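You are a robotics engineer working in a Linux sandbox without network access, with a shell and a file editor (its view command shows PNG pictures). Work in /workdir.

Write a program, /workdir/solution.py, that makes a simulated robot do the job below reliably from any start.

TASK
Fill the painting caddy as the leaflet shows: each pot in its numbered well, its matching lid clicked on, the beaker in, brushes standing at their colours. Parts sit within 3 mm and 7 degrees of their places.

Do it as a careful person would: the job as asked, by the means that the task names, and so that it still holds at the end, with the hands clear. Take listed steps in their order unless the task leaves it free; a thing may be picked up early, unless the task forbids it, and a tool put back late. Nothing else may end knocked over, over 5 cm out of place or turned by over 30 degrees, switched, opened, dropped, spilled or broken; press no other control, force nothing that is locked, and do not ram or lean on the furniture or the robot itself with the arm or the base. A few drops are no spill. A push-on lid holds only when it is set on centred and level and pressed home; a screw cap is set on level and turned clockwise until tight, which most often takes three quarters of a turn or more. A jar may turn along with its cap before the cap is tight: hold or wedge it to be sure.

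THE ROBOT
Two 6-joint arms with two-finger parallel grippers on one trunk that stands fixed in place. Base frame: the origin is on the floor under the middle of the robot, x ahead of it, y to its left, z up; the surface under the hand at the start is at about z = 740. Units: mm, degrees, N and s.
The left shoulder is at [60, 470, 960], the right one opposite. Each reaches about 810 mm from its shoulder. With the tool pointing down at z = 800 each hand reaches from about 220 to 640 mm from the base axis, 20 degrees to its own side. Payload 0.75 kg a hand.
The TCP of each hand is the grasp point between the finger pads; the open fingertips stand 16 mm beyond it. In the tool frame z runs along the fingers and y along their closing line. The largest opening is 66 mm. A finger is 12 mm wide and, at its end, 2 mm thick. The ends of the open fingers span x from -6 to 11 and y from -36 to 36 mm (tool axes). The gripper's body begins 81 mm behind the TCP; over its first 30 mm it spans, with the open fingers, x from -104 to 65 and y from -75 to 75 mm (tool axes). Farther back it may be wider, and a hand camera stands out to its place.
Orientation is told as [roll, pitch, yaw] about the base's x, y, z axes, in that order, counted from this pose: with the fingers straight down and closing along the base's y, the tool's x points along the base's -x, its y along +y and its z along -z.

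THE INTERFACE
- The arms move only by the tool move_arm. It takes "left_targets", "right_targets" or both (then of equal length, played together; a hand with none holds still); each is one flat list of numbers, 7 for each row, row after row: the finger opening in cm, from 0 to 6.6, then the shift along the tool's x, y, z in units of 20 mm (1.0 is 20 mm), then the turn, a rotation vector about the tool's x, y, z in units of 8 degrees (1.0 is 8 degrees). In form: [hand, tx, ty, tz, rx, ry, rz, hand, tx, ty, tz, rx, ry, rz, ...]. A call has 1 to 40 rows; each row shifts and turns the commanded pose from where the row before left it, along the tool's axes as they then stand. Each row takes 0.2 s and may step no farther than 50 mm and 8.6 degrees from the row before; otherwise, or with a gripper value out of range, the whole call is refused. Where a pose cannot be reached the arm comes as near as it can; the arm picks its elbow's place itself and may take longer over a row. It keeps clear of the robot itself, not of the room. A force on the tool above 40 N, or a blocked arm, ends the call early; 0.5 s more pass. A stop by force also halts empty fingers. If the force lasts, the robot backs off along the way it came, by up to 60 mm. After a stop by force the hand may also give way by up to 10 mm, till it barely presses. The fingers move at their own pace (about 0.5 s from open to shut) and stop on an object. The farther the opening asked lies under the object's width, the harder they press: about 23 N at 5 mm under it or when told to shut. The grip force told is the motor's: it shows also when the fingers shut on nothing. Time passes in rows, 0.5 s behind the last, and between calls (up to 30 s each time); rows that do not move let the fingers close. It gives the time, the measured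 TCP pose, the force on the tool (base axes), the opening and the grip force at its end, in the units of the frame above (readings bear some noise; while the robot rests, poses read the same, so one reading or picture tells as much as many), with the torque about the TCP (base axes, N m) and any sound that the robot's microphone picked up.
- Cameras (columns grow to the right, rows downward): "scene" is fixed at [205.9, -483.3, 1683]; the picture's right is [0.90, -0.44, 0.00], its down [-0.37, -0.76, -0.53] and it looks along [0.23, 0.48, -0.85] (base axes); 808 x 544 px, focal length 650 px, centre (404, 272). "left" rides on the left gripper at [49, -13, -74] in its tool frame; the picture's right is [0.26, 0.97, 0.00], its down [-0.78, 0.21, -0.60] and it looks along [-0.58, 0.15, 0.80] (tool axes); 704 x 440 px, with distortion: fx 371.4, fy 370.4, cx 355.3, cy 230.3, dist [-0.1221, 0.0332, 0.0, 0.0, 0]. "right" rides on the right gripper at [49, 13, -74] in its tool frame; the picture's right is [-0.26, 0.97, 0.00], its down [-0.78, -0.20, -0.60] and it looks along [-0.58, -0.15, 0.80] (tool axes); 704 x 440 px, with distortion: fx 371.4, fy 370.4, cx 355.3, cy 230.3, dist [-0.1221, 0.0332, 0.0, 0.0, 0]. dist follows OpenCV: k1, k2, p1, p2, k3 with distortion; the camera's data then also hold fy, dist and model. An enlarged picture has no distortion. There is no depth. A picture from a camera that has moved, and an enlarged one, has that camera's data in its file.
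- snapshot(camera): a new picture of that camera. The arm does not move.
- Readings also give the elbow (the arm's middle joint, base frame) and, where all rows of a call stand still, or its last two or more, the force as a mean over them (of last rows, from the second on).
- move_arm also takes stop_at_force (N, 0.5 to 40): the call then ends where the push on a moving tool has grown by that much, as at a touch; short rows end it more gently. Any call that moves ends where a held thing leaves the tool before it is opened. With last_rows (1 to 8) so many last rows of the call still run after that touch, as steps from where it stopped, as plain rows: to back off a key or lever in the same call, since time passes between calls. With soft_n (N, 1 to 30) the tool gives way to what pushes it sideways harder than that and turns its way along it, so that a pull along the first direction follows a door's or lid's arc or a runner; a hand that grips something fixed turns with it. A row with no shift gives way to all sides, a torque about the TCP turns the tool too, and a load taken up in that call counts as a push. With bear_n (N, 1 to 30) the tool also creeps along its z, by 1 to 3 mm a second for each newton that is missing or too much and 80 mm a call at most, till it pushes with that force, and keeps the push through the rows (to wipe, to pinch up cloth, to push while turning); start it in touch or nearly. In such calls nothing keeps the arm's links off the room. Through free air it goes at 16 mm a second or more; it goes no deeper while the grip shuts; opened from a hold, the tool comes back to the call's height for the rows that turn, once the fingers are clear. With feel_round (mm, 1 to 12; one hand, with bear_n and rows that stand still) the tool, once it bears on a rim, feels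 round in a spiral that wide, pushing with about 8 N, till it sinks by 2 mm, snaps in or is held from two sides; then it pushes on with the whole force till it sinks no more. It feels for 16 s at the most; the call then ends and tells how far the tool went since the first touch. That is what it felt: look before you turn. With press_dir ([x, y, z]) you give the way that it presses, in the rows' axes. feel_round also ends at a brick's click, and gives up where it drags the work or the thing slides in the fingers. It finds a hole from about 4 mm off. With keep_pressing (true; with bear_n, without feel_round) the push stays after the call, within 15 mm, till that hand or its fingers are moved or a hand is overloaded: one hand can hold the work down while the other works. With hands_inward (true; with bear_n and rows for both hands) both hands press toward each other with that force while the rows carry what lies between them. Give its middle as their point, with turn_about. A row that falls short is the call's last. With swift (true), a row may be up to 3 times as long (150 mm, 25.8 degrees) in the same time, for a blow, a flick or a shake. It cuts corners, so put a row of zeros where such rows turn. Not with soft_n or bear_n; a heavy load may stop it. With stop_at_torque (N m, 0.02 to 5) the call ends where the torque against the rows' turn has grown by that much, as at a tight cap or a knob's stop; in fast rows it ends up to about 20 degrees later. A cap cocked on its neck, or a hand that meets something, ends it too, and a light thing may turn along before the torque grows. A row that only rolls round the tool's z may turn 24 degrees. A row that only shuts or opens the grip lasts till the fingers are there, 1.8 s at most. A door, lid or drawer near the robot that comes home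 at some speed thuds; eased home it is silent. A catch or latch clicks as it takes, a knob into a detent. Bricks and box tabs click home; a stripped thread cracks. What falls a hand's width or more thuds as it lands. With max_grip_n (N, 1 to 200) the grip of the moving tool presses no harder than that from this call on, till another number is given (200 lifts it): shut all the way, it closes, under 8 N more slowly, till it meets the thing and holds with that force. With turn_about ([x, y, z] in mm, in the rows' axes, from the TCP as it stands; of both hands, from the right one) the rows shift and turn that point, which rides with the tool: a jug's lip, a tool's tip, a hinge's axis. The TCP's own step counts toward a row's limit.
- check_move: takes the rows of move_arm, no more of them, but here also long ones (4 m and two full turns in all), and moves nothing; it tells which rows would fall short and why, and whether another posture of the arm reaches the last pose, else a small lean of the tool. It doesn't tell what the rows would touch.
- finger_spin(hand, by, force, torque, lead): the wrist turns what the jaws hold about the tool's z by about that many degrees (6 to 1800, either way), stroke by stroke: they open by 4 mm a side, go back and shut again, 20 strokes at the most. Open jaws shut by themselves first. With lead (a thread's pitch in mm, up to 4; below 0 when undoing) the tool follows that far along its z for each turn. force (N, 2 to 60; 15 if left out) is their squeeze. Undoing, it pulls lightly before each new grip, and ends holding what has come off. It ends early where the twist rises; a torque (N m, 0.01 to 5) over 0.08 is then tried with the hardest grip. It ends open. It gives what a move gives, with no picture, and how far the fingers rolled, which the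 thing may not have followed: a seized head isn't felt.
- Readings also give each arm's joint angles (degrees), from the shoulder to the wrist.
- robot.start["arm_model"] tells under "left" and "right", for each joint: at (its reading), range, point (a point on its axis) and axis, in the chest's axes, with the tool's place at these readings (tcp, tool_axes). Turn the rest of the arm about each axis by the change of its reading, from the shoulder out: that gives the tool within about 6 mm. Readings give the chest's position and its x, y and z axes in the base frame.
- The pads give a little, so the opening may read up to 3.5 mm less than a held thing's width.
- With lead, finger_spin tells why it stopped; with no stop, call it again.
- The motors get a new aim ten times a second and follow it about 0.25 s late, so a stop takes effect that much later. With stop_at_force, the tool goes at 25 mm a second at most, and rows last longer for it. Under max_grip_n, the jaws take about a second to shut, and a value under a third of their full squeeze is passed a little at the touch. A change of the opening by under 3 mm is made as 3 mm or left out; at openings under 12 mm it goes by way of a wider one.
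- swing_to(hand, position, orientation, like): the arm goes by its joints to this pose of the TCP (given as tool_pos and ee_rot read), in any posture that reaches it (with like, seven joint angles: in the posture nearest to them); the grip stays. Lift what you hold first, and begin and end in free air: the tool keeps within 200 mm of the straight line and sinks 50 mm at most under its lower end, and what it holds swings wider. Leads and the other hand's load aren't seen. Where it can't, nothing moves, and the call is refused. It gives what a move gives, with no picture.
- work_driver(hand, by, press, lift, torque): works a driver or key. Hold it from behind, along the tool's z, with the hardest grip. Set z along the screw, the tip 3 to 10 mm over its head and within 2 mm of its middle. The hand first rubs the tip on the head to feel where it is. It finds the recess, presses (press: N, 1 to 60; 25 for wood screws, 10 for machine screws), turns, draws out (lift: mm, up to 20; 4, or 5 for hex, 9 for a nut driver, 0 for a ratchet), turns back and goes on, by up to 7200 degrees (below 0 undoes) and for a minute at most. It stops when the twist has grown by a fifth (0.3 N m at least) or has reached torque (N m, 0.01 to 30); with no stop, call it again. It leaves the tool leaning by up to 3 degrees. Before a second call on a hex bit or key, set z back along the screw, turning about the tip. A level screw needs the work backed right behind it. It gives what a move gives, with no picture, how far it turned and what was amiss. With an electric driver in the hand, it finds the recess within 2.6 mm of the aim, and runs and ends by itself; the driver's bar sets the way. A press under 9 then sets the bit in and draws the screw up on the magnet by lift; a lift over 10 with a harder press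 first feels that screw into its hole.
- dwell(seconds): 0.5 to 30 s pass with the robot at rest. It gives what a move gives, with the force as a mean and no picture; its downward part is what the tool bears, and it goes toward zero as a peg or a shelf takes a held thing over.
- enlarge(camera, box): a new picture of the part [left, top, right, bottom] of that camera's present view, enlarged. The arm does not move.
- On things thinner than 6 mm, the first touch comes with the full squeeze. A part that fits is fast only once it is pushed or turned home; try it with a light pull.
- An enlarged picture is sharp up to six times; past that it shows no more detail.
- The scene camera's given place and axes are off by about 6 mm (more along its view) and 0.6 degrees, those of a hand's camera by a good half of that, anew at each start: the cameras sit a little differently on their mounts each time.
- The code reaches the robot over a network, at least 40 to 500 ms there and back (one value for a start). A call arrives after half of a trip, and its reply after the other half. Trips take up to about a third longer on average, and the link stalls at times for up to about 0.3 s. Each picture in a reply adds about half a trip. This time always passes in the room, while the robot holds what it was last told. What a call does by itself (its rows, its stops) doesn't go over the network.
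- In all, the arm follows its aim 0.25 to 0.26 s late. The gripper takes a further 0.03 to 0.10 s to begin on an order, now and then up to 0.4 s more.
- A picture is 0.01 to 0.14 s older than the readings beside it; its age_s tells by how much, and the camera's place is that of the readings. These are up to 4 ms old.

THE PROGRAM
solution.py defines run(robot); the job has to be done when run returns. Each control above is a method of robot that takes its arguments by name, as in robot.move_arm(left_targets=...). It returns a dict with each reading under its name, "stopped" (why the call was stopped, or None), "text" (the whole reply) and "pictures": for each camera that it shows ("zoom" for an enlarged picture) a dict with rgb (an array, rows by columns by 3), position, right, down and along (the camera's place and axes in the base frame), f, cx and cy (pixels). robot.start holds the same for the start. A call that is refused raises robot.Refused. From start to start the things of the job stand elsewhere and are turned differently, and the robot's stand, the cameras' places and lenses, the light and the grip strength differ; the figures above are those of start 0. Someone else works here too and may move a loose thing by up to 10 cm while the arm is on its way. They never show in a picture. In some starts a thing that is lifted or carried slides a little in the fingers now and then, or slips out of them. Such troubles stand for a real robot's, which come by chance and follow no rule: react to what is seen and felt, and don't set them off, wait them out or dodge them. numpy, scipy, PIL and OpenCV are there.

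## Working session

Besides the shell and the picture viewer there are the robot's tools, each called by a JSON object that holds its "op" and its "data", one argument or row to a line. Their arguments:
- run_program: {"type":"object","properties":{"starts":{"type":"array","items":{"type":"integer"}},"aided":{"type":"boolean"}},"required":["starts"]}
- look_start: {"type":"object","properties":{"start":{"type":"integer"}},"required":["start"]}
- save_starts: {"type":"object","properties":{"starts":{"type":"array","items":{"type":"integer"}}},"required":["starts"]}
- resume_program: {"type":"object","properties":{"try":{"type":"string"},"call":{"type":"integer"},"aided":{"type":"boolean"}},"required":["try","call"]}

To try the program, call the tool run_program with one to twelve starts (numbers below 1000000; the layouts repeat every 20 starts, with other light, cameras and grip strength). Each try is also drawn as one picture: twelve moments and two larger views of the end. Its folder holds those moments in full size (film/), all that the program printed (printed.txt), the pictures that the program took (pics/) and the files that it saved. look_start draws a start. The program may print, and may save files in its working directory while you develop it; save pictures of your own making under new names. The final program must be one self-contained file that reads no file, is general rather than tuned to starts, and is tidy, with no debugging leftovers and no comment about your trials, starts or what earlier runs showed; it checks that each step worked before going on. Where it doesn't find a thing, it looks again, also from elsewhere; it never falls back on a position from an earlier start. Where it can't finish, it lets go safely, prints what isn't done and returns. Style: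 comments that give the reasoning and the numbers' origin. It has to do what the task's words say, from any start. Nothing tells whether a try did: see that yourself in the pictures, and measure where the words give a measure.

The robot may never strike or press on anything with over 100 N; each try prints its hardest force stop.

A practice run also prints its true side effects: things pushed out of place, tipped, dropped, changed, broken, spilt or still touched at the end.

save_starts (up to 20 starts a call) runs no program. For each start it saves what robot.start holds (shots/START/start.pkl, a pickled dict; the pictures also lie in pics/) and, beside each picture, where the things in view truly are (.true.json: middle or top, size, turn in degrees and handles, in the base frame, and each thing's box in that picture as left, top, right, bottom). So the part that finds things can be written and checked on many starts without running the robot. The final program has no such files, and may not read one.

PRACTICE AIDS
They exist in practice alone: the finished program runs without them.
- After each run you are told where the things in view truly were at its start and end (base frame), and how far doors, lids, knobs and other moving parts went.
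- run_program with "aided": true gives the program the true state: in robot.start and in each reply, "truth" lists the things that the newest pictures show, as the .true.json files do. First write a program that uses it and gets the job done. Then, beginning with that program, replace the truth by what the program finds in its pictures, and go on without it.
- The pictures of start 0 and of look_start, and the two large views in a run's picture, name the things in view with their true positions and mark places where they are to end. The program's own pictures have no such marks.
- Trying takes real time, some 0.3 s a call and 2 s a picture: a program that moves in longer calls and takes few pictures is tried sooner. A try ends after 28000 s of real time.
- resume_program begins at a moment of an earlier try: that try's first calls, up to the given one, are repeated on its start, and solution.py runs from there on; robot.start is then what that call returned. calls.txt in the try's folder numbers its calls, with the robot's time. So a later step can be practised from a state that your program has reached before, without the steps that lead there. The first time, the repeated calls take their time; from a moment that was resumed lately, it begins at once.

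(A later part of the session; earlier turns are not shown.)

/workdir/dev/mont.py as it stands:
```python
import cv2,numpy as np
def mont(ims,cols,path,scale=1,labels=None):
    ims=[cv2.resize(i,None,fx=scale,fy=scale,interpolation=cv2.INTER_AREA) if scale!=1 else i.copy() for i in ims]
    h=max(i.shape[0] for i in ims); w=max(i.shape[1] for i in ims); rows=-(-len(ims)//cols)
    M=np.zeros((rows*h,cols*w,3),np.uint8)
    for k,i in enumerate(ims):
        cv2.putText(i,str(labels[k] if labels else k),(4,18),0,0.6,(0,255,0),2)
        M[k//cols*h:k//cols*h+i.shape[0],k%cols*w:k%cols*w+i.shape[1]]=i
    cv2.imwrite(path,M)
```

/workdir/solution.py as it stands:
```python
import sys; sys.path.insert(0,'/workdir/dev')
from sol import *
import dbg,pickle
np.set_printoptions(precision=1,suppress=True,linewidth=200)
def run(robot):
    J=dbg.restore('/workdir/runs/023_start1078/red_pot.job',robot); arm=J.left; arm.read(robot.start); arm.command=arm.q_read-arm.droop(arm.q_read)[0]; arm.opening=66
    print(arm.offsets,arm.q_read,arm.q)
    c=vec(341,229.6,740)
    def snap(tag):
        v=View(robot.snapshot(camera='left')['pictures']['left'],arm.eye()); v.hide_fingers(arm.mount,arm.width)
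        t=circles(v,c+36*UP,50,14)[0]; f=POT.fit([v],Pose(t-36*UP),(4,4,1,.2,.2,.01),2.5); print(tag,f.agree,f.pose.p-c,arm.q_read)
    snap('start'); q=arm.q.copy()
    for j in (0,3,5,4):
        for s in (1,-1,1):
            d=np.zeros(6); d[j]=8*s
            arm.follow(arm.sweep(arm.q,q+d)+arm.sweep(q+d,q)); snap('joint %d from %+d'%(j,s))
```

```bash
cd /workdir; cat src/50_things.py; cat dev/e9.py dev/dbg.py dev/build.py
```

```text
# ---------------------------------------------------------------- the things

# The leaflet's colours for wells 1 to 8, and for the brush holes from the left.
PAINTS = ("yellow", "orange", "red", "pink", "purple", "blue", "green", "black")
HANDLES = ("teal", "white", "orange")
# Each paint's range of hues, to halfway between the measured ones, and its least saturation: orange and
# yellow must be told from the wood, whose saturation is 0.3 to 0.55.
HUES = {"red": (-12, 12, 0.3), "orange": (12, 32, 0.5), "yellow": (32, 80, 0.36), "green": (110, 175, 0.3),
        "blue": (195, 242, 0.3), "purple": (242, 288, 0.3), "pink": (288, 348, 0.2)}
NEAR, FAR, RIM = (0.12, 1), (-1, -0.35), (-0.15, 1)     # how a wall must face the camera to show an edge


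class Shape:
    """A round thing, its foot at the origin.

    rings: radius, height, where the edge shows, and +1 if it is white within, -1 if without, else 0.
    side:  radius and height at both ends of the wall, and +1 if it is white.
    mouth: the radius of the circle by which its top is found.
    patch: radius and height of a ring on which its colour is read."""

    def __init__(self, name, radius, height, mouth, patch, rings, side):
        self.name, self.radius, self.height, self.mouth, self.patch = name, radius, height, mouth, patch
        self.rings, self.side = rings, side

    def outline(self, covers=(), sunk=0.0):
        """The outline for fit_edges, less what lies under the height `sunk` or behind the `covers`."""
        def outline(pose, view):
            eye, parts = pose.into(view.pose.p), []
            out = ring(48)
            for radius, z, (low, high), white in self.rings:
                points = radius * out + z * UP
                facing = (unit(eye - points) * out).sum(1)
                shown = (facing > low) & (facing < high)
                parts.append((points[shown], cross(UP, out[shown]) * (white or 1), white))
            r0, z0, r1, z1, white = self.side
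            touch = (r0 + (r1 - r0) * (eye[2] - z0) / (z1 - z0)) / max(norm(eye[:2]), 1)
            for sign in (1, -1) if touch < 0.4 else ():
                out = rz(bearing(eye) + sign * math.degrees(math.acos(touch)))[:, 0]
                a, b = r0 * out + z0 * UP, r1 * out + z1 * UP
                t = (np.arange(z0 + 1.5, z1 - 1, 2.5)[:, None] - z0) / (z1 - z0)
                parts.append((a + t * (b - a), np.tile(unit(b - a) * sign, (len(t), 1)), white))
            points, tangents = (np.vstack([part[i] for part in parts]) for i in (0, 1))
            white = np.concatenate([np.full(len(part[0]), part[2] != 0) for part in parts])
            shown = points[:, 2] >= sunk
            points = pose.out(points)
            for foot, radius, height in covers:
                shown &= ~behind_cylinder(points, view.pose.p, foot, radius + 1, height + 1)
            white = white[shown, None]
            return points[shown], tangents[shown] @ pose.R.T, lambda p: np.where(white, paler(p), changing(p))
        return outline

    def fit(self, views, pose, spread, off, covers=(), sunk=0.0):
        """Fit its pose, which may be `off` mm from `pose`."""
        scale = views[0].focal[0] / norm(pose.out((0, 0, self.height / 2)) - views[0].pose.p)
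        reaches = [max(2, round(off * scale * share)) for share in (1, 0.7, 0.45, 0.3, 0.2)] + [2]
        return fit_edges(views, pose, self.outline(covers, sunk), spread, reaches)


# Sizes measured in enlarged pictures. A pot has a coloured body, a white neck and paint 3 mm under its rim.
POT = Shape("pot", 16, 36, 14.0, (5, 34),
            [(14.55, 36, FAR, 1), (13.7, 36, RIM, -1), (16, 28, (-0.1, 1), 1), (16, 1.3, NEAR, 0)], (16, 2, 16, 27, 0))
LID = Shape("lid", 18, 11, 17.8, (11, 11),
            [(17.75, 10.6, (-1, 0), 0), (18.05, 10.2, (0, 1), 0), (18.05, 0, NEAR, 0)], (18.05, 0, 18.05, 10, 0))
BEAKER = Shape("beaker", 26, 70, 25.2, (12, 70),
               [(26, 70, (-1, -0.05), 1), (24, 70, NEAR, -1), (23.5, 0.5, NEAR, 1)], (23.5, 0, 26, 70, 1))


def edge_votes(view, centre, half, step, faint):
    """The edges on the level plane through `centre`, whatever the colours: for each cell a complex number
    with twice the angle of the edge's normal. Its size nears 1 for contrasts well over `faint`."""
    rgb, seen, cells = view.plan(centre, (half, half), step)
    logs = cv2.GaussianBlur(np.log(rgb + 15), (0, 0), 0.7)
    slope = np.gradient(logs, axis=0) + 1j * np.gradient(logs, axis=1)
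    seen = cv2.erode(seen.astype(np.uint8), np.ones((3, 3))).astype(np.float32)
    return (slope ** 2).sum(2) / ((abs(slope) ** 2).sum(2) + faint ** 2) * seen, seen, cells


def offsets(reach, step):
    """The cells of a square pattern, as complex offsets from its middle."""
    n = np.arange(-math.ceil(reach / step), math.ceil(reach / step) + 1)
    return (n[:, None] + 1j * n) * step + 1e-9


def matched(image, pattern):
    return cv2.filter2D(image.astype(np.float32), -1, pattern, borderType=cv2.BORDER_CONSTANT)


def peaks(score, least):
    """The cells where a score is highest in its neighbourhood, best first."""
    found = np.argwhere((score > least) & (score >= cv2.dilate(score, np.ones((9, 9)))))
    return sorted(map(tuple, found), key=lambda cell: -score[cell])


def circles(view, centre, half, radius):
    """Middles of circles of that radius, best first. The table's straight grain cancels out in them."""
    votes, seen, cells = edge_votes(view, centre, half, 1.5, 0.05)
    offset = offsets(radius + 3, 1.5)
    band = np.exp(-0.5 * (abs(offset) - radius) ** 2)
    band /= band.sum()
    pattern, shown = band * (offset / abs(offset)) ** 2, matched(seen, band)
    score = (matched(votes.real, pattern.real) + matched(votes.imag, pattern.imag)) / np.maximum(shown, 0.8)
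    return [cells[cell] for cell in peaks(score * (shown > 0.6), 0.33)]


def hue_saturation_value(rgb):
    rgb = np.asarray(rgb, np.float32)
    return np.moveaxis(cv2.cvtColor(rgb.reshape(1, -1, 3), cv2.COLOR_RGB2HSV).reshape(rgb.shape), -1, 0)


def paint_of(rgb):
    """Which paint a colour is, or None. Light and glare change a paint's brightness but hardly its hue."""
    hue, saturation, value = hue_saturation_value(rgb)
    if saturation < 0.18 and value < 150:
        return "black"
    if saturation < 0.25:
        return "pink" if min(rgb[0], rgb[2]) > 248 else None        # only pink burns out to white
    for paint, (low, high, palest) in HUES.items():
        if (hue - low) % 360 < high - low and saturation > palest:
            return paint
    return None


def handle_of(rgb):
    """Which handle's colour this is, or None."""
    hue, saturation, value = hue_saturation_value(rgb)
    if saturation < 0.2:
        return "white" if value > 115 else None
    if 158 < hue < 208:
        return "teal"
    return "orange" if 10 < hue < 38 and saturation > 0.45 and value > 120 else None


def paint_on(view, shape, pose, top):
    """The paint of a pot or lid whose top has that colour. Where the red channel is burnt out, orange
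    passes for yellow, but in the shade of its wall orange keeps a hue under 31 and yellow one over 37."""
    paint = paint_of(top)
    if paint != "yellow" or top.max() < 248:
        return paint
    out = np.tile(ring(36), (4, 1))
    points = shape.radius * out + np.repeat((0.55, 0.65, 0.75, 0.85), 36)[:, None] * shape.side[3] * UP
    wall = view.colours(pose.out(points[(unit(pose.into(view.pose.p) - points) * out).sum(1) > 0.25]))[0]
    wall = wall[wall.min(1) < 0.45 * wall.max(1)]       # neither glare nor label
    if len(wall) < 6:
        return None
    shade = wall[wall[:, 1] <= np.median(wall[:, 1])]
    return "orange" if hue_saturation_value(np.median(shade, 0))[0] < 34 else "yellow"


def colour_of(view, shape, pose):
    """The colour of a thing that is thought to be at `pose`; None if it does not look like one."""
    points = np.arange(10, 115, 4)[:, None] * UP if shape is BRUSH else ring(24) * shape.patch[0] + shape.patch[1] * UP
    colours = view.colours(pose.out(points))[0]
    if len(colours) < 8:
        return None
    colour = np.median(colours, 0)
    if shape is BRUSH:
        return handle_of(colour)
    if shape is LID:
        # A pot's top is a circle too, but has a white rim. Apart from a slope of the light, a lid's top is
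        # even to 12 %, a pot's uneven by 25 % or more.
        points = np.vstack([ring(2 * radius) * radius for radius in (4, 8, 11, 13, 15)]) + shape.height * UP
        colours, shown = view.colours(pose.out(points))
        logs, slope = np.log(colours + 40), points[shown]
        uneven = abs(logs - slope @ np.linalg.lstsq(slope, logs, rcond=None)[0]).max(1)
        return paint_on(view, shape, pose, colour) if np.percentile(uneven, 95) < 0.18 else None
    # Under the rim, pots and the beaker are white.
    out = ring(24)
    points = (shape.mouth + 1) * out + (shape.height - 4) * UP
    wall = view.colours(pose.out(points[(unit(pose.into(view.pose.p) - points) * out).sum(1) > 0.2]))[0]
    if len(wall) > 2 and hue_saturation_value(np.median(wall, 0))[1] > 0.35:
        return None
    return paint_on(view, shape, pose, colour) if shape is POT else "white"


def spot_round(view, shape, centre, half, covers=()):
    """Upright things of a shape with their feet near `centre`, as (colour, fit)."""
    for top in circles(view, centre + shape.height * UP, half, shape.mouth)[:24]:
        fit = shape.fit([view], Pose(top - shape.height * UP), (4, 4, 1, 0.2, 0.2, 0.01), 2.5, covers)
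        if fit.share > (0.78 if shape is LID else 0.62) and fit.agree > 36:
            colour = colour_of(view, shape, fit.pose)
            if colour:
                yield colour, fit


class Brush(Shape):
    """Its z axis runs from the handle's end to the bristles."""

    # Radii along it, measured in enlarged pictures. The painted handle ends at 122 mm.
    ALONG = vec(0, 0.5, 1, 2, 3, 34, 60, 96, 122, 142, 146, 160)
    RADII = vec(2.4, 3.2, 3.6, 4.15, 4.45, 4.5, 6.5, 6.5, 3.8, 3.2, 3.7, 0.3)

    def __init__(self):
        super().__init__("brush", 6.5, 160, None, None, None, None)

    def outline(self, covers=(), sunk=0.0):
        def outline(pose, view):
            eye = pose.into(view.pose.p)
            s = np.arange(4.5, 140, 3.0)
            radius = np.interp(s, self.ALONG, self.RADII)
            slope = (np.interp(s + 0.1, self.ALONG, self.RADII) - radius) * 10
            aside = unit(cross(UP, eye))
            points = [s[:, None] * UP + sign * radius[:, None] * aside for sign in (1, -1)]
            tangents = [sign * UP + slope[:, None] * aside for sign in (1, -1)]
            # The rounded end: its outermost point in each direction across the line of sight.
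            down = unit(cross(aside, eye)) * -np.sign(cross(aside, eye)[2])
            for angle in np.radians(np.arange(-60, 61, 10)):
                out = math.cos(angle) * down + math.sin(angle) * aside
                k = np.argmax(self.ALONG[:5] * out[2] + self.RADII[:5] * norm(out[:2]))
                points.append([self.ALONG[k] * UP + self.RADII[k] * unit(out * (1, 1, 0))])
                tangents.append([unit(cross(eye, out))])
            # Where the paint ends.
            out = np.array([rz(bearing(eye) + angle)[:, 0] for angle in range(-45, 46, 15)])
            points.append(3.7 * out + 122 * UP)
            tangents.append(cross(UP, out))
            points, tangents = np.vstack(points), np.vstack(tangents)
            shown = points[:, 2] > sunk - 0.1
            points = pose.out(points)
            for foot, radius, height in covers:
                shown &= ~behind_cylinder(points, view.pose.p, foot, radius + 1, height + 1)
            return points[shown], tangents[shown] @ pose.R.T, changing
        return outline


BRUSH = Brush()
RACK_HEIGHT = 16.0          # of a brush's axis over the table


def lying(end, direction):
    """The pose of a brush that lies with its handle's end at `end`, pointing that way."""
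    return Pose(end, rz(direction) @ ry(90))


def spot_brushes(view, centre, half):
    """Lying brushes with their axes at the height of `centre`, as (colour, fit). A handle shows as two
    edges side by side that are stronger than what runs beside them, as the table's grain does."""
    votes, _, cells = edge_votes(view, centre, half, 2.0, 0.15)
    scores, directions = [], range(0, 180, 4)
    for direction in directions:
        heading = np.exp(1j * direction * DEG)
        offset = offsets(60, 2.0) / heading
        running, sides = -(votes / heading ** 2).real, []
        for across in (offset.imag, -offset.imag):
            edge, beside = (np.exp(-0.5 * ((across - at) / 1.3) ** 2) * (abs(offset.real) < 56) for at in (5.5, 11.5))
            sides.append(matched(running, edge / edge.sum() - beside / beside.sum()))
        scores.append(np.minimum(*sides))
    found = []
    for cell in peaks(np.max(scores, 0), 0.15)[:10]:
        middle, direction = cells[cell], directions[np.argmax([score[cell] for score in scores])]
        if any(norm(pose.into(middle)[:2]) < 8 for pose in found):
            continue
        # The handle is nearly the same both ways round; only the fitted edges tell its ends apart.
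        fits = [BRUSH.fit([view], lying(middle - (61 + more) * rz(way)[:, 0], way), (8, 8, 1.5, 0.5, 0.5, 4), 4)
                for way in (direction, direction + 180) for more in (0, 12, -12)]
        fit = max(fits, key=lambda f: f.agree)
        colour = colour_of(view, BRUSH, fit.pose)
        if fit.share > 0.72 and colour:
            fits = [BRUSH.fit([view], fit.pose.shifted(more * fit.pose.axis), (8, 8, 1.5, 0.5, 0.5, 4), 2)
                    for more in (0, 4, -4, 8, -8)]
            fit = max(fits, key=lambda f: f.agree)
            if fit.share > 0.85 and fit.agree > 65:
                found.append(fit.pose)
                yield colour, fit


class Thing:
    def __init__(self, shape, colour, place):
        self.shape, self.colour = shape, colour
        self.place = place          # where its foot belongs, in the caddy's frame
        self.pose = None            # where it was last seen or put
        self.seen_from = math.inf   # from how far
        self.match = 0.0            # and how well its outline fitted
        self.lost_at = None         # where it has left the fingers
        self.placed = False
        self.clicked = False        # for a lid: whether it has been heard to snap on
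        self.lies_at = RACK_HEIGHT  # for a brush: the height of its axis over the table

    def __str__(self):
        return f"{self.colour} {self.shape.name}"
import dbg,sol,traceback,time
def run(robot):
    robot=dbg.wrap(robot); sol.dump=dbg.dump
    try: sol.run(robot); sol.log('cpu',time.process_time())
    except Exception: sol.log('FAILED',traceback.format_exc())
"""wraps the solution for practice runs: log file, recorder, state dumps"""
import sol,base,pickle,time,traceback,numpy as np
np.set_printoptions(precision=2,suppress=True,linewidth=200)
def wrap(robot):
    robot=base.Rec(robot); F=open('log.txt','w'); t0=time.process_time()
    sol.log=lambda *a: print('[%d]'%robot.n,*a,file=F,flush=True)
    def mark(job,arm,**k):
        import sys
        f=sys._getframe(2); tag=f.f_code.co_name if f.f_code.co_name!='look_at' else f.f_back.f_code.co_name
        robot.note(tag='%d %s'%(robot.n,tag),side=arm.side,eye=arm.eye(),tool=arm.tool(),mount=arm.mount,width=arm.width,caddy=job.caddy,hold=arm.hold if arm.held else None,**k)
    sol.mark=mark
    return robot
def dump(job,name):
    r=job.robot; job.robot=None
    for a in job.arms: a.robot=None
    pickle.dump((r.n,job),open(name+'.job','wb')); job.robot=r
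    for a in job.arms: a.robot=r
    sol.log('DUMP',name)
def restore(path,robot):
    n,job=pickle.load(open(path,'rb')); job.robot=robot
    for a in job.arms: a.robot=robot
    g={s.name:s for s in(sol.POT,sol.LID,sol.BEAKER,sol.BRUSH)}
    for t in job.things: t.shape=g[t.shape.name]
    return job
import glob,sys
def source(final=False):
    s=''.join(open(f).read() for f in sorted(glob.glob('/workdir/src/*.py')))
    return ''.join(l for l in s.splitlines(True) if not l.rstrip().endswith('#D')) if final else s
if __name__=='__main__':
    open('/workdir/dev/sol.py','w').write(source())
    if 'final' in sys.argv: open('/workdir/solution.py','w').write(source(True))
```

```bash
cd /workdir; ls runs | tail -30; cat dev/sm.sh dev/pl.sh dev/st5.py; grep -n "TROUBLE" runs/023*/log.txt | cut -c1-200
```

```text
017_start2006
017_start2007
017_start2008
017_start2009
017_start2010
017_start2011
017_start2012
017_start2013
017_start2014
017_start2015
017_start2016
017_start2017
018_start2018
018_start2019
018_start2020
019_start2021
023_start1000
023_start1015
023_start1038
023_start1040
023_start1044
023_start1051
023_start1059
023_start1065
023_start1077
023_start1078
023_start1079
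023_start2018
024_start1078
025_start1078
#!/bin/bash
for d in /workdir/runs/$1_*; do echo "--- $(basename $d) $(grep -c DUMP $d/log.txt) dumps"; grep -E "TROUBLE|STOP [^N]|DONE|missing \['|Trouble:|Error|NOT" $d/log.txt | cut -c1-${3:-150} | head -${2:-10}; done
#!/bin/bash
awk -F'[][]' -v a=$2 -v b=$3 '$2>=a && $2<=b' /workdir/runs/$1/log.txt | cut -c1-${4:-150}
import base,sys,glob,re,numpy as np,pickle,os
np.set_printoptions(precision=1,suppress=True,linewidth=220)
rows=[]
for d in sorted(sum((glob.glob('../runs/%s_*'%a) for a in sys.argv[1:]),[])):
    E=base.load(d); L=[e for e in E if e[0]!='note']
    for l in open(d+'/log.txt'):
        m=re.match(r'\[(\d+)\]   (hover|close|caddy_in|pot) (\d+) (\d+) \[([^\]]*)\]',l)
        if not m: continue
        n=int(m[1]); 
        if L[n][0]!='snapshot' or L[n-1][0]!='move_arm': continue
        s=L[n][1]['camera']; q1=L[n-1][2][s+'_joint angles']; k=n-2
        if s+'_targets' not in L[n-1][1]: continue
        while L[k][0]=='snapshot': k-=1
        q0=L[k][2][s+'_joint angles']; e=np.array(m[5].split(),float)
        rows.append((m[2],d[-4:],n,s,int(m[3])/max(1,int(m[4])),np.hypot(e[0],e[1]),q0[5],q1[5],q0[4],q1[4],len(L[n-1][1][s+'_targets'])//7))
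pickle.dump(rows,open('../tmp/st5.pkl','wb'))
for kind in('hover','close','caddy_in'):
    R=[r for r in rows if r[0]==kind]; print(kind,len(R))
    for name,f in(('end pitch',lambda r:abs(r[7])),('start pitch (end>20)',lambda r:abs(r[6]) if abs(r[7])>20 else -1)):
        print('  by',name)
        for a,b in((0,3),(3,6),(6,10),(10,15),(15,20),(20,30),(30,130)):
            S=[r for r in R if a<=f(r)<b]
            if S: print('    %3d-%3d n=%4d  poor=%3d  >2.5mm=%3d  err50/90'%(a,b,len(S),sum(r[4]<.6 for r in S),sum(r[5]>2.5 for r in S)),np.percentile([r[5] for r in S],(50,90)))
print([r for r in rows if r[0] in('hover','close') and r[4]<.6 and r[1] not in('1038','1078')])
runs/023_start1038/log.txt:129:[201] TROUBLE the pink pot does not stay where it is seen
runs/023_start1038/log.txt:144:[244] TROUBLE the pink pot is no longer before the fingers
runs/023_start1038/log.txt:151:[255] TROUBLE the pink pot is no longer before the fingers
runs/023_start1038/log.txt:167:[286] TROUBLE the pink pot does not stay where it is seen
runs/023_start1038/log.txt:230:[381] TROUBLE the pink pot is no longer before the fingers
runs/023_start1038/log.txt:237:[402] TROUBLE the pink pot is no longer before the fingers
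runs/023_start1038/log.txt:250:[465] TROUBLE the pink pot is no longer before the fingers
runs/023_start1038/log.txt:261:[494] TROUBLE the pink pot is no longer before the fingers
runs/023_start1038/log.txt:345:[631] TROUBLE the blue lid is no longer before the fingers
runs/023_start1065/log.txt:80:[113] TROUBLE the red pot is no longer before the fingers
runs/023_start1077/log.txt:211:[330] TROUBLE the orange lid is out of reach or hemmed in
runs/023_start1077/log.txt:213:[333] TROUBLE the orange lid is out of reach or hemmed in
runs/023_start1077/log.txt:215:[336] TROUBLE the orange lid is out of reach or hemmed in
runs/023_start1077/log.txt:217:[339] TROUBLE the orange lid is out of reach or hemmed in
runs/023_start1077/log.txt:317:[488] TROUBLE the orange lid is out of reach or hemmed in
runs/023_start1077/log.txt:319:[491] TROUBLE the orange lid is out of reach or hemmed in
runs/023_start1077/log.txt:321:[494] TROUBLE the orange lid is out of reach or hemmed in
runs/023_start1077/log.txt:323:[497] TROUBLE the orange lid is out of reach or hemmed in
runs/023_start1077/log.txt:440:[658] TROUBLE the orange lid is out of reach or hemmed in
runs/023_start1077/log.txt:442:[661] TROUBLE the orange lid is out of reach or hemmed in
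runs/023_start1077/log.txt:444:[664] TROUBLE the orange lid is out of reach or hemmed in
runs/023_start1077/log.txt:446:[667] TROUBLE the orange lid is out of reach or hemmed in
runs/023_start1077/log.txt:449:[670] TROUBLE the orange lid is out of reach or hemmed in
runs/023_start1077/log.txt:451:[673] TROUBLE the orange lid is out of reach or hemmed in
runs/023_start1077/log.txt:453:[676] TROUBLE the orange lid is out of reach or hemmed in
runs/023_start1077/log.txt:455:[679] TROUBLE in recovery the arm has stopped short
runs/023_start1077/log.txt:457:[682] TROUBLE the orange lid is out of reach or hemmed in
runs/023_start1078/log.txt:92:[128] TROUBLE the pink pot is no longer before the fingers
runs/023_start1078/log.txt:103:[144] TROUBLE the pink pot is no longer before the fingers
runs/023_start1078/log.txt:113:[159] TROUBLE the pink pot is no longer before the fingers
runs/023_start1078/log.txt:123:[174] TROUBLE the pink pot is no longer before the fingers
runs/023_start1078/log.txt:190:[287] TROUBLE the pink pot is no longer before the fingers
runs/023_start1078/log.txt:199:[302] TROUBLE the pink pot is no longer before the fingers
runs/023_start1078/log.txt:423:[728] TROUBLE the teal brush is not in its place
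runs/023_start1079/log.txt:137:[246] TROUBLE the blue pot is no longer before the fingers
runs/023_start2018/log.txt:93:[112] TROUBLE the pink pot is no longer before the fingers
runs/023_start2018/log.txt:101:[123] TROUBLE the pink pot is no longer before the fingers
runs/023_start2018/log.txt:366:[602] TROUBLE the teal brush is no longer before the fingers
```

```bash
cd /workdir/dev; ./pl.sh 023_start1038 150 260 170; echo; ./pl.sh 023_start1078 110 180 170; cat t18.py; cat base.py
```

```text
[157]   seen blue pot [505.47 479.75 739.75] 81 84 227 [-0.19  0.33  0.16]
[157]   seen purple pot [524.1  552.66 739.87] 94 104 255 [-0.21  0.11 -0.04]
[159]   seen white beaker [662.23 304.45 740.2 ] 112 119 281 [-0.37  0.17  0.12]
[159]   seen black pot [510.65 291.13 739.71] 42 46 223 [0.01 0.54 0.3 ]
[161]   seen green pot [432.76 348.38 740.31] 94 106 281 [ 0.26  0.15 -0.17]
[164]   seen blue lid [ 381.62 -159.51  739.79] 69 70 259 [-0.38  0.47  0.08]
[164]   seen red lid [380.14  -3.02 739.56] 71 74 310 [-0.24  0.1  -0.15]
[164]   seen black lid [ 463.78 -118.11  739.57] 66 69 308 [-0.1   0.08 -0.49]
[166]   seen purple lid [ 695.94 -174.53  739.84] 74 74 340 [-0.98 -0.02 -0.14]
[166]   seen pink lid [ 600.11 -222.78  740.02] 71 72 278 [-0.94 -0.01 -0.08]
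[166]   seen yellow lid [ 534.12 -178.84  740.27] 66 69 250 [-0.89  0.03  0.4 ]
[166]   seen green lid [ 600.62 -127.56  739.61] 69 73 289 [-0.59  0.   -0.28]
[166]   seen orange lid [ 694.06 -116.95  739.85] 69 74 349 [-0.83  0.03 -0.18]
[168]   seen teal brush [ 474.3  -365.78  757.13] 93 94 236 [-1.62  0.16  3.26]
[168]   seen white brush [ 489.15 -407.17  757.38] 103 112 244 [-0.13  0.8   1.8 ]
[172]   seen orange brush [ 461.51 -324.04  755.6 ] 89 94 271 [ 0.93 -0.95 -0.48]
[176]   seen purple lid [ 696.58 -173.2   740.03] 72 73 308 [0.64 1.33 0.19]
[180]   seen black lid [ 463.07 -117.07  740.14] 52 60 252 [-0.71  1.04  0.57]
[183]   seen green pot [432.27 347.44 740.43] 91 101 235 [-0.49 -0.94  0.12]
[189]   seen white beaker [661.73 304.18 739.74] 119 119 266 [-0.5  -0.26 -0.46]
[193]   seen pink pot [340.94 230.01 740.29] 55 60 240 
[195]   hover 28 106 [ 0.58  1.71 -0.14] pink
[197]   seen pink pot [340.87 229.79 740.17] 92 101 297 
[199]   hover 30 106 [-1.4   0.59  0.35] pink
[201]   seen pink pot [341.02 229.7  740.31] 91 101 298 
[201] TROUBLE the pink pot does not stay where it is seen
[204] ===== pink pot
[206]   hover 27 102 [ 0.66  0.64 -0.33] pink
[208]   seen pink pot [341.13 229.46 740.25] 90 101 298 
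[210]   hover 28 101 [ 0.3   2.26 -0.07] pink
[212]   seen pink pot [341.19 229.74 740.16] 90 101 297 
[214]   hover 32 105 [-0.94  1.21  0.13] pink
[216]   seen pink pot [341.01 229.97 740.26] 94 101 296 
[218]   hover 29 105 [1.18 2.33 0.1 ] None
[236]   seen pink pot [340.76 230.03 740.1 ] 89 99 367 
[238]   hover 30 105 [-0.95  0.79  0.41] pink
[240]   seen pink pot [341.19 229.73 740.17] 93 101 297 
[242]   hover 93 105 [3.16 4.92 0.98] None
[242] fetch pink pot [-39.61  19.23 143.93   0.   -21.16  -0.  ] [-34.39  60.44  49.96 -19.86  34.65  31.15]
[244]   close 19 105 [ 0.18 -0.22 -0.86  0.02  0.    0.  ] None
[244] TROUBLE the pink pot is no longer before the fingers
[247] ===== pink pot
[249]   hover 29 105 [-0.34  0.95  0.68] None
[251]   seen pink pot [348.1  236.94 740.22] 88 101 300 
[253]   hover 93 106 [-3.19 -1.4   0.18] None
[253] fetch pink pot [-39.45  19.4  143.94   0.   -21.34   0.  ] [-34.39  60.44  49.96 -19.86  34.65  31.15]
[255]   close 23 105 [-0.92  0.8  -0.09 -0.02 -0.02 -0.  ] None
[255] TROUBLE the pink pot is no longer before the fingers
[258] ===== pink pot
[260]   hover 31 104 [-0.33  0.36  0.7 ] None

[117]   ready [-0.08 -0.03  1.08]
[118]   pushed 1 [-0.91  0.64 -0.28] [ 2.8 -1.8  1.4] 30.3 False
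[119]   pushed 3 [-0.9   0.54  0.28] [-13.    7.7   6.4] 30.3 False
[120]   caddy_in 49 49 [-0.41  0.15 -0.92  0.02 -0.06  0.03]
[124]   caddy_in 129 131 [-0.33  0.02 -1.03 -0.07  0.03  0.14]
[124]   check red pot 58 76 [ 0.59 -0.25  0.24 -0.48 -0.04 -0.  ] red
[124] DUMP red_pot
[124] ===== pink pot
[126]   hover 73 97 [2.3  3.97 1.01] pink
[126] fetch pink pot [-39.89  18.75 142.65   0.   -17.4   -0.  ] [-34.6   61.72  46.5  -17.09  38.41  28.36]
[128]   close 14 104 [-0.23  0.57 -0.53 -0.01 -0.02 -0.  ] pink
[128] TROUBLE the pink pot is no longer before the fingers
[131] ===== pink pot
[133]   hover 18 93 [-1.63 -1.41 -0.17] pink
[135]   seen pink pot [357.4  248.05 740.31] 69 101 301 
[137]   hover 12 102 [-0.29 -0.81  0.15] None
[138] HEARD None STOP None ["left hand out of reach, approached as far as the arm can: row 1 (row 1: the arm can't take that pose from this posture; short by 9.0 mm and 1
[140]   seen green pot [432.24 348.17 740.58] 95 106 333 [-1.3   0.15  0.49]
[140]   seen pink pot [341.07 229.53 740.14] 77 99 297 
[142]   hover 85 106 [2.25 3.45 0.83] pink
[142] fetch pink pot [-39.92  18.73 142.67   0.   -17.4    0.  ] [-34.6   61.72  46.5  -17.09  38.41  28.36]
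[144]   close 14 100 [-0.39  0.45 -0.33  0.01  0.03  0.  ] pink
[144] TROUBLE the pink pot is no longer before the fingers
[147] ===== pink pot
[149]   hover 23 95 [-2.41 -0.13 -0.  ] pink
[151]   seen pink pot [357.44 247.93 740.23] 66 101 300 
[153]   hover 16 105 [0.92 1.82 0.1 ] None
[155]   seen green pot [432.65 347.79 740.35] 92 105 332 [ 0.41 -0.38 -0.23]
[155]   seen pink pot [341.09 229.2  739.99] 82 101 295 
[157]   hover 81 106 [1.69 3.49 1.21] pink
[157] fetch pink pot [-40.    18.66 142.72   0.   -17.38   0.  ] [-34.6   61.72  46.5  -17.09  38.41  28.36]
[159]   close 23 102 [-2.4  -0.47  0.06  0.02 -0.01  0.  ] None
[159] TROUBLE the pink pot is no longer before the fingers
[162] ===== pink pot
[164]   hover 23 100 [-1.11  0.03 -0.04] pink
[166]   seen pink pot [358.07 247.74 740.19] 64 101 302 
[168]   hover 17 103 [0.02 2.76 0.54] None
[170]   seen green pot [432.81 347.96 740.42] 90 105 331 [0.16 0.17 0.07]
[170]   seen pink pot [341.27 229.   740.  ] 80 100 293 
[172]   hover 79 106 [1.58 3.73 1.34] pink
[172] fetch pink pot [-39.99  18.63 142.72   0.   -17.35  -0.  ] [-34.6   61.72  46.5  -17.09  38.41  28.36]
[174]   close 18 98 [-2.33 -0.75  0.06 -0.   -0.03 -0.  ] pink
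[174] TROUBLE the pink pot is no longer before the fingers
[177] DUMP pink_pot
[177] ===== purple pot
[179]   hover 91 99 [-0.39  0.02 -0.93] purple
[179] fetch purple pot [ 10.1   33.2  100.28   0.    34.52  -0.  ] [-28.93  41.24  80.42   0.    46.35  -0.  ]
import base,sys,numpy as np
np.set_printoptions(precision=1,suppress=True,linewidth=220)
L=[e for e in base.load('../runs/'+sys.argv[1]) if e[0]!='note']; side=sys.argv[4] if len(sys.argv)>4 else 'left'
for i in range(int(sys.argv[2]),int(sys.argv[3])+1):
    n,k,r=L[i]; p=r['pictures'].get(side)
    print(i,n,len(k.get(side+'_targets',[]))//7,r.get('clock'),r.get(side+'_joint angles'),r.get(side+'_tool_pos'),r.get(side+'_wrist_force'),'' if not p else (p.get('age_s'),np.array(p['position'])))
print(r['text'])
import numpy as np, pickle, time, os, cv2
from scipy.spatial.transform import Rotation as Rot
R0=np.diag([-1.,1,-1])
def rv(v): return Rot.from_rotvec(np.radians(v)).as_matrix()
def tov(R): return np.degrees(Rot.from_matrix(R).as_rotvec())
def Rz(a): return rv([0,0,a])
def Ry(a): return rv([0,a,0])
def Rx(a): return rv([a,0,0])
def from_rpy(e): return Rz(e[2])@Ry(e[1])@Rx(e[0])@R0
def to_rpy(R): return Rot.from_matrix(R@R0).as_euler('xyz',degrees=True)
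def tool(heading,lean,roll=0): return Rz(heading)@Ry(-lean)@R0@Rz(roll)
SH={'left':np.array([60,470,960.]),'right':np.array([60,-470,960.])}
def heading(side,p): d=np.array(p[:2])-SH[side][:2]; return np.degrees(np.arctan2(d[1],d[0]))
class Rec:
    """records calls and replies"""
    def __init__(s,robot):
        s.r=robot; s.Refused=robot.Refused; s.start=robot.start; s.f=open('log.pkl','wb'); s.n=0
        s.put('start',{},robot.start)
    def put(s,name,kw,r):
        o=dict(r); 
        o['pictures']={c:{k:(cv2.imencode('.jpg',v[...,::-1],[1,97,cv2.IMWRITE_JPEG_SAMPLING_FACTOR,cv2.IMWRITE_JPEG_SAMPLING_FACTOR_444])[1] if k=='rgb' else v) for k,v in p.items()} for c,p in r.get('pictures',{}).items()}
        pickle.dump((name,kw,o),s.f); s.f.flush()
    def note(s,**kw): pickle.dump(('note',kw,{'pictures':{}}),s.f); s.f.flush()
    def __getattr__(s,name):
        def call(**kw):
            r=getattr(s.r,name)(**kw); s.n+=1; s.put(name,kw,r); return r
        return call
def load(d):
    out=[]
    with open(os.path.join(d,'log.pkl'),'rb') as f:
        while True:
            try: e=pickle.load(f)
            except Exception: break
            out.append(e)
    return out
def img(p): return cv2.imdecode(p['rgb'],1)
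class Arm:
    def __init__(s,robot,side):
        s.robot=robot; s.side=side; s.r=robot.start; s.grip=66
        s.p=s.pos()+[4,0,8]; s.R=R0.copy()
    def pos(s): return np.array(s.r[s.side+'_tool_pos'])
    def rot(s): return from_rpy(s.r[s.side+'_ee_rot'])
    def swing(s,p,R):
        s.r=s.robot.swing_to(hand=s.side,position=[float(x) for x in p],orientation=[float(x) for x in to_rpy(R)]); s.p=np.array(p,float); s.R=R
    def rows(s,p,R=None,step=40,turn=8,grip=None,hold=0):
        if R is None: R=s.R
        if grip is not None: s.grip=grip
        p=np.array(p,float); w=tov(s.R.T@R); d=p-s.p
        n=int(max(1,np.ceil(np.linalg.norm(d)/step),np.ceil(np.linalg.norm(w)/turn))); out=[]
        for i in range(n):
            out+=[s.grip/10,*(s.R.T@d/n/20),*(w/n/8)]; s.R=s.R@rv(w/n)
        s.p=p; s.R=R
        return [float(x) for x in out+[s.grip/10,0,0,0,0,0,0]*hold]
    def send(s,rows,**kw):
        for i in range(0,len(rows),280):
            s.r=s.robot.move_arm(**{s.side+'_targets':rows[i:i+280]},**kw)
            if s.r['stopped']: print('STOP',s.r['stopped']); break
        return s.r
    def go(s,p,R=None,step=40,turn=8,grip=None,hold=1,**kw):
        r=s.send(s.rows(p,R,step,turn,grip,hold),**kw)
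        if hasattr(s.robot,'note'): s.robot.note(side=s.side,cp=s.p.copy(),cR=s.R.copy())
        return r
    def snap(s): return s.robot.snapshot(camera=s.side)
```

```bash
cd /workdir/dev; python3 st5.py 017 023
```

```text
hover 712
  by end pitch
      0-  3 n=  17  poor=  2  >2.5mm=  3  err50/90 [1.7 2.9]
      3-  6 n=  42  poor= 13  >2.5mm= 14  err50/90 [2.2 4.9]
      6- 10 n=  46  poor= 20  >2.5mm=  6  err50/90 [1.3 2.6]
     10- 15 n=  54  poor=  3  >2.5mm=  7  err50/90 [1.6 2.8]
     15- 20 n=  59  poor=  1  >2.5mm=  2  err50/90 [1.  1.6]
     20- 30 n= 134  poor=  3  >2.5mm= 12  err50/90 [1.  2.3]
     30-130 n= 360  poor= 13  >2.5mm= 32  err50/90 [1.  2.4]
  by start pitch (end>20)
      0-  3 n=   1  poor=  0  >2.5mm=  0  err50/90 [0.4 0.4]
     20- 30 n=  11  poor=  1  >2.5mm=  0  err50/90 [0.5 1.4]
     30-130 n= 482  poor= 15  >2.5mm= 44  err50/90 [1.  2.4]
close 654
  by end pitch
      0-  3 n=  20  poor=  0  >2.5mm=  0  err50/90 [0.5 0.8]
      3-  6 n=  22  poor=  0  >2.5mm=  1  err50/90 [0.4 1.4]
      6- 10 n=  26  poor=  0  >2.5mm=  0  err50/90 [0.3 0.8]
     10- 15 n=  64  poor= 11  >2.5mm=  0  err50/90 [0.3 0.9]
     15- 20 n=  73  poor=  4  >2.5mm=  1  err50/90 [0.3 0.6]
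     20- 30 n= 147  poor=  2  >2.5mm=  0  err50/90 [0.3 0.6]
     30-130 n= 302  poor=  1  >2.5mm=  1  err50/90 [0.3 0.7]
  by start pitch (end>20)
     10- 15 n=   2  poor=  0  >2.5mm=  0  err50/90 [0.5 0.6]
     15- 20 n=  10  poor=  0  >2.5mm=  0  err50/90 [0.2 0.5]
     20- 30 n=  92  poor=  2  >2.5mm=  0  err50/90 [0.3 0.6]
     30-130 n= 344  poor=  1  >2.5mm=  1  err50/90 [0.3 0.7]
caddy_in 1774
  by end pitch
     10- 15 n=   1  poor=  0  >2.5mm=  0  err50/90 [1. 1.]
     15- 20 n=   5  poor=  0  >2.5mm=  0  err50/90 [0.7 0.9]
     20- 30 n=  60  poor=  1  >2.5mm=  0  err50/90 [0.9 1.7]
     30-130 n=1708  poor=  6  >2.5mm=  8  err50/90 [0.6 1.5]
  by start pitch (end>20)
      0-  3 n=  15  poor=  0  >2.5mm=  0  err50/90 [0.6 1. ]
      3-  6 n=  22  poor=  0  >2.5mm=  0  err50/90 [0.8 1.5]
      6- 10 n=  28  poor=  0  >2.5mm=  0  err50/90 [0.7 1.5]
     10- 15 n=  46  poor=  0  >2.5mm=  0  err50/90 [0.7 1.6]
     15- 20 n=  60  poor=  0  >2.5mm=  0  err50/90 [0.8 1.6]
     20- 30 n= 139  poor=  1  >2.5mm=  0  err50/90 [0.7 1.6]
     30-130 n=1458  poor=  6  >2.5mm=  8  err50/90 [0.6 1.5]
[('hover', '2007', 397, 'left', 0.3013698630136986, np.float64(0.46754678910243835), 62.7, 12.3, -0.7, -0.6, 16), ('hover', '2014', 359, 'right', 0.352112676056338, np.float64(0.6726812023536856), 59.4, 45.4, 1.3, 1.8, 13), ('hover', '2015', 206, 'left', 0.23809523809523808, np.float64(1.458800877433243), 42.3, 12.1, 1.2, 0.0, 9), ('hover', '1000', 294, 'left', 0.3287671232876712, np.float64(1.1237882362794158), 58.2, 30.9, -0.9, -0.7, 17), ('hover', '1051', 538, 'right', 0.23943661971830985, np.float64(1.792344832893492), 59.3, 38.1, -1.0, -1.2, 14), ('close', '1065', 113, 'left', 0.2980769230769231, np.float64(0.21213203435596426), 17.4, 13.8, 3.6, 2.8, 6), ('hover', '1065',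 118, 'left', 0.25961538461538464, np.float64(1.0965856099730655), 19.3, 18.2, 3.5, 3.5, 2), ('hover', '1077', 279, 'right', 0.3783783783783784, np.float64(0.9835141076771599), 59.8, 21.0, 1.4, 1.1, 15), ('close', '1079', 246, 'left', 0.0970873786407767, np.float64(0.8802272433866155), 25.2, 20.1, 1.1, 1.0, 6), ('hover', '1079', 251, 'left', 0.1553398058252427, np.float64(2.1779348015953093), 27.0, 25.3, 1.3, 1.3, 2), ('close', '2018', 112, 'left', 0.21904761904761905, np.float64(2.21054291973714), -13.4, -18.5, 5.4, 2.1, 6), ('hover', '2018', 117, 'left', 0.2, np.float64(3.64156559737704), -9.0, -13.3, 3.1, 2.6, 2), ('close', '2018', 123, 'left', 0.20952380952380953, np.float64(1.6362457028209425), -13.5, -18.7, 4.3, 5.5, 6), ('hover', '2018', 581, 'right', 0.38571428571428573, np.float64(4.031600178589142), 85.4, 112.6, -1.0, -1.9, 6), ('hover', '2018', 587, 'right', 0.42028985507246375, np.float64(4.517842405396629), 89.7, 113.5, -0.9, -1.5, 7), ('close', '2018', 602, 'right', 0.3918918918918919, np.float64(1.717672844286711), 113.0, 91.4, -1.7, -1.5, 7), ('hover', '2018', 680, 'right', 0.5119047619047619, np.float64(1.4046351839534705), 90.4, 119.7, -0.9, -0.1, 7), ('hover', '2018', 686, 'right', 0.3611111111111111, np.float64(0.5800862004909271), 91.0, 115.6, -1.0, -0.2, 7)]
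```

```bash
cd /workdir/dev; python3 t18.py 023_start1078 124 146 | cut -c1-230; cat t17.py
```

```text
124 snapshot 0 None None None None (0.136, array([518.8, 186.2, 888.8]))
125 move_arm 13 240.1 [38.7, 0.5, 0.0, 150.6, 0.7, -4.5, 5.9] [307.4, 272.5, 829.6] [5.6, -2.8, -4.3] 
126 snapshot 0 None None None None (0.137, array([233.7, 307.1, 865.8]))
127 move_arm 6 243.1 [38.2, 11.7, 0.0, 146.8, 3.7, -11.8, 3.0] [327.8, 262.3, 795.4] [-5.1, 1.6, 3.3] 
128 snapshot 0 None None None None (0.133, array([253.3, 295.8, 831.8]))
129 move_arm 1 244.9 [38.2, 11.7, 0.0, 146.7, 4.1, -11.8, 2.8] [328.4, 262.7, 795.6] [1.6, -1.1, -2.0] 
130 move_arm 1 246.3 [38.2, 11.7, 0.0, 146.7, 2.4, -11.5, 4.1] [327.2, 262.0, 795.4] [-1.1, -2.4, -4.2] 
131 move_arm 6 248.5 [38.9, -4.3, 0.0, 151.8, 4.0, -0.9, 3.3] [299.9, 276.9, 843.8] [5.3, -4.9, -4.6] 
132 move_arm 2 249.9 [37.4, 0.2, 0.0, 151.1, 0.0, -4.3, 6.2] [309.1, 279.9, 829.1] [-4.1, 4.3, 3.6] 
133 snapshot 0 None None None None (0.124, array([235. , 312.9, 865.9]))
134 move_arm 9 253.4 [42.3, -10.0, 0.0, 117.8, 4.3, 74.9, 2.3] [259.5, 268.8, 975.5] [0.2, 1.1, -5.2] 
135 snapshot 0 None None None None (0.117, array([ 220. ,  289.8, 1053.7]))
136 move_arm 9 257.1 [34.6, -0.3, 0.0, 150.0, 0.3, -2.6, 5.9] [321.1, 289.6, 833.2] [1.6, -1.8, 3.0] 
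137 snapshot 0 None None None None (0.138, array([245.4, 319.1, 870. ]))
138 move_arm 9 259.1 [35.2, -0.4, 0.0, 149.6, 5.9, -0.3, 0.2] [316.7, 288.9, 831.7] [-3.0, -0.4, -6.2] 
139 move_arm 9 261.9 [38.7, -9.7, 0.0, 116.9, 3.9, 74.9, 3.5] [276.4, 279.9, 977.9] [0.2, 1.4, -5.5] 
140 snapshot 0 None None None None (0.113, array([ 234.3,  297.9, 1054.6]))
141 move_arm 9 265.7 [38.2, 0.6, 0.0, 150.7, 1.0, -5.0, 5.3] [309.8, 274.1, 829.9] [2.9, -0.5, 3.8] 
142 snapshot 0 None None None None (0.114, array([235.4, 308.5, 865.6]))
143 move_arm 6 268.7 [38.3, 11.3, 0.0, 146.5, 3.5, -11.4, 3.0] [329.3, 260.8, 798.6] [-4.9, 2.6, 3.1] 
144 snapshot 0 None None None None (0.123, array([255. , 294.2, 834.2]))
145 move_arm 1 270.6 [38.2, 11.3, 0.0, 146.4, 2.8, -11.5, 3.5] [329.6, 260.3, 798.5] [1.0, -3.5, -4.6] 
146 move_arm 1 271.9 [38.2, 11.3, 0.0, 146.4, 2.3, -11.3, 4.2] [329.2, 260.5, 798.2] [0.2, -1.9, -2.2] 
clock: 271.9
left_tool_pos: [329.2, 260.5, 798.2]
left_ee_rot: [-3.9, -33.4, -30.4]
left_wrist_force: [0.2, -1.9, -2.2]
left_mean force: [0.55, -1.89, -3.33]
left_moment: [0.1, 0.08, 0.0]
left_grip_width: 63.0
left_grip_force: 0.1
left_joint angles: [38.2, 11.3, 0.0, 146.4, 2.3, -11.3, 4.2]
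left_elbow: [152.0, 398.2, 1242.9]
right_tool_pos: [318.6, -432.3, 957.6]
right_ee_rot: [-1.2, -7.7, 9.9]
right_wrist_force: [-0.2, 0.6, -0.3]
right_mean force: [0.44, -0.15, -0.13]
right_moment: [-0.01, 0.02, -0.01]
right_grip_width: 66.0
right_grip_force: 0.1
right_joint angles: [9.1, -19.8, 0.0, 130.7, -1.2, 61.4, -0.2]
right_elbow: [15.1, -477.0, 1262.0]
left joints allow a turn about the tool's z of: [180.0, -170.0]
chest position: [-0.2, 0.0, 960.2]
chest axes: [[1.0, 0.0, 0.0], [0.0, 1.0, 0.0], [0.0, 0.0, 1.0]]
from t2 import *
from mont import mont
import sys
# usage: t17.py shape x y RUN:n,n ...
sh=dict(pot=POT,lid=LID,beaker=BEAKER)[sys.argv[1]]; c=vec(float(sys.argv[2]),float(sys.argv[3]),740); ims=[];L=[]
for a in sys.argv[4:]:
    run,ns=a.split(':'); S=show.shots(run)
    for t,p,n in S:
        if t.split(' ')[0] in ns.split(','):
            v=mk(p,n); im=base.img(p).copy()
            pts=sh.outline()(Pose(c),v)[0]
            for q in v.project(pts): cv2.circle(im,(int(q[0]*8),int(q[1]*8)),8,(0,255,0),-1,cv2.LINE_AA,3)
            best=max((sh.fit([v],Pose(c+(dx,dy,0)),(4,4,2,1,1,.01),2.5) for dx in range(-16,17,4) for dy in range(-16,17,4)),key=lambda f:f.agree)
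            print(run,t,best.agree,best.visible,best.pose.minus(Pose(c)),'eye',v.pose.p)
            ims.append(im); L.append(run[-4:]+' '+t)
mont(ims,3,'/workdir/tmp/m.png',0.75,L)
```

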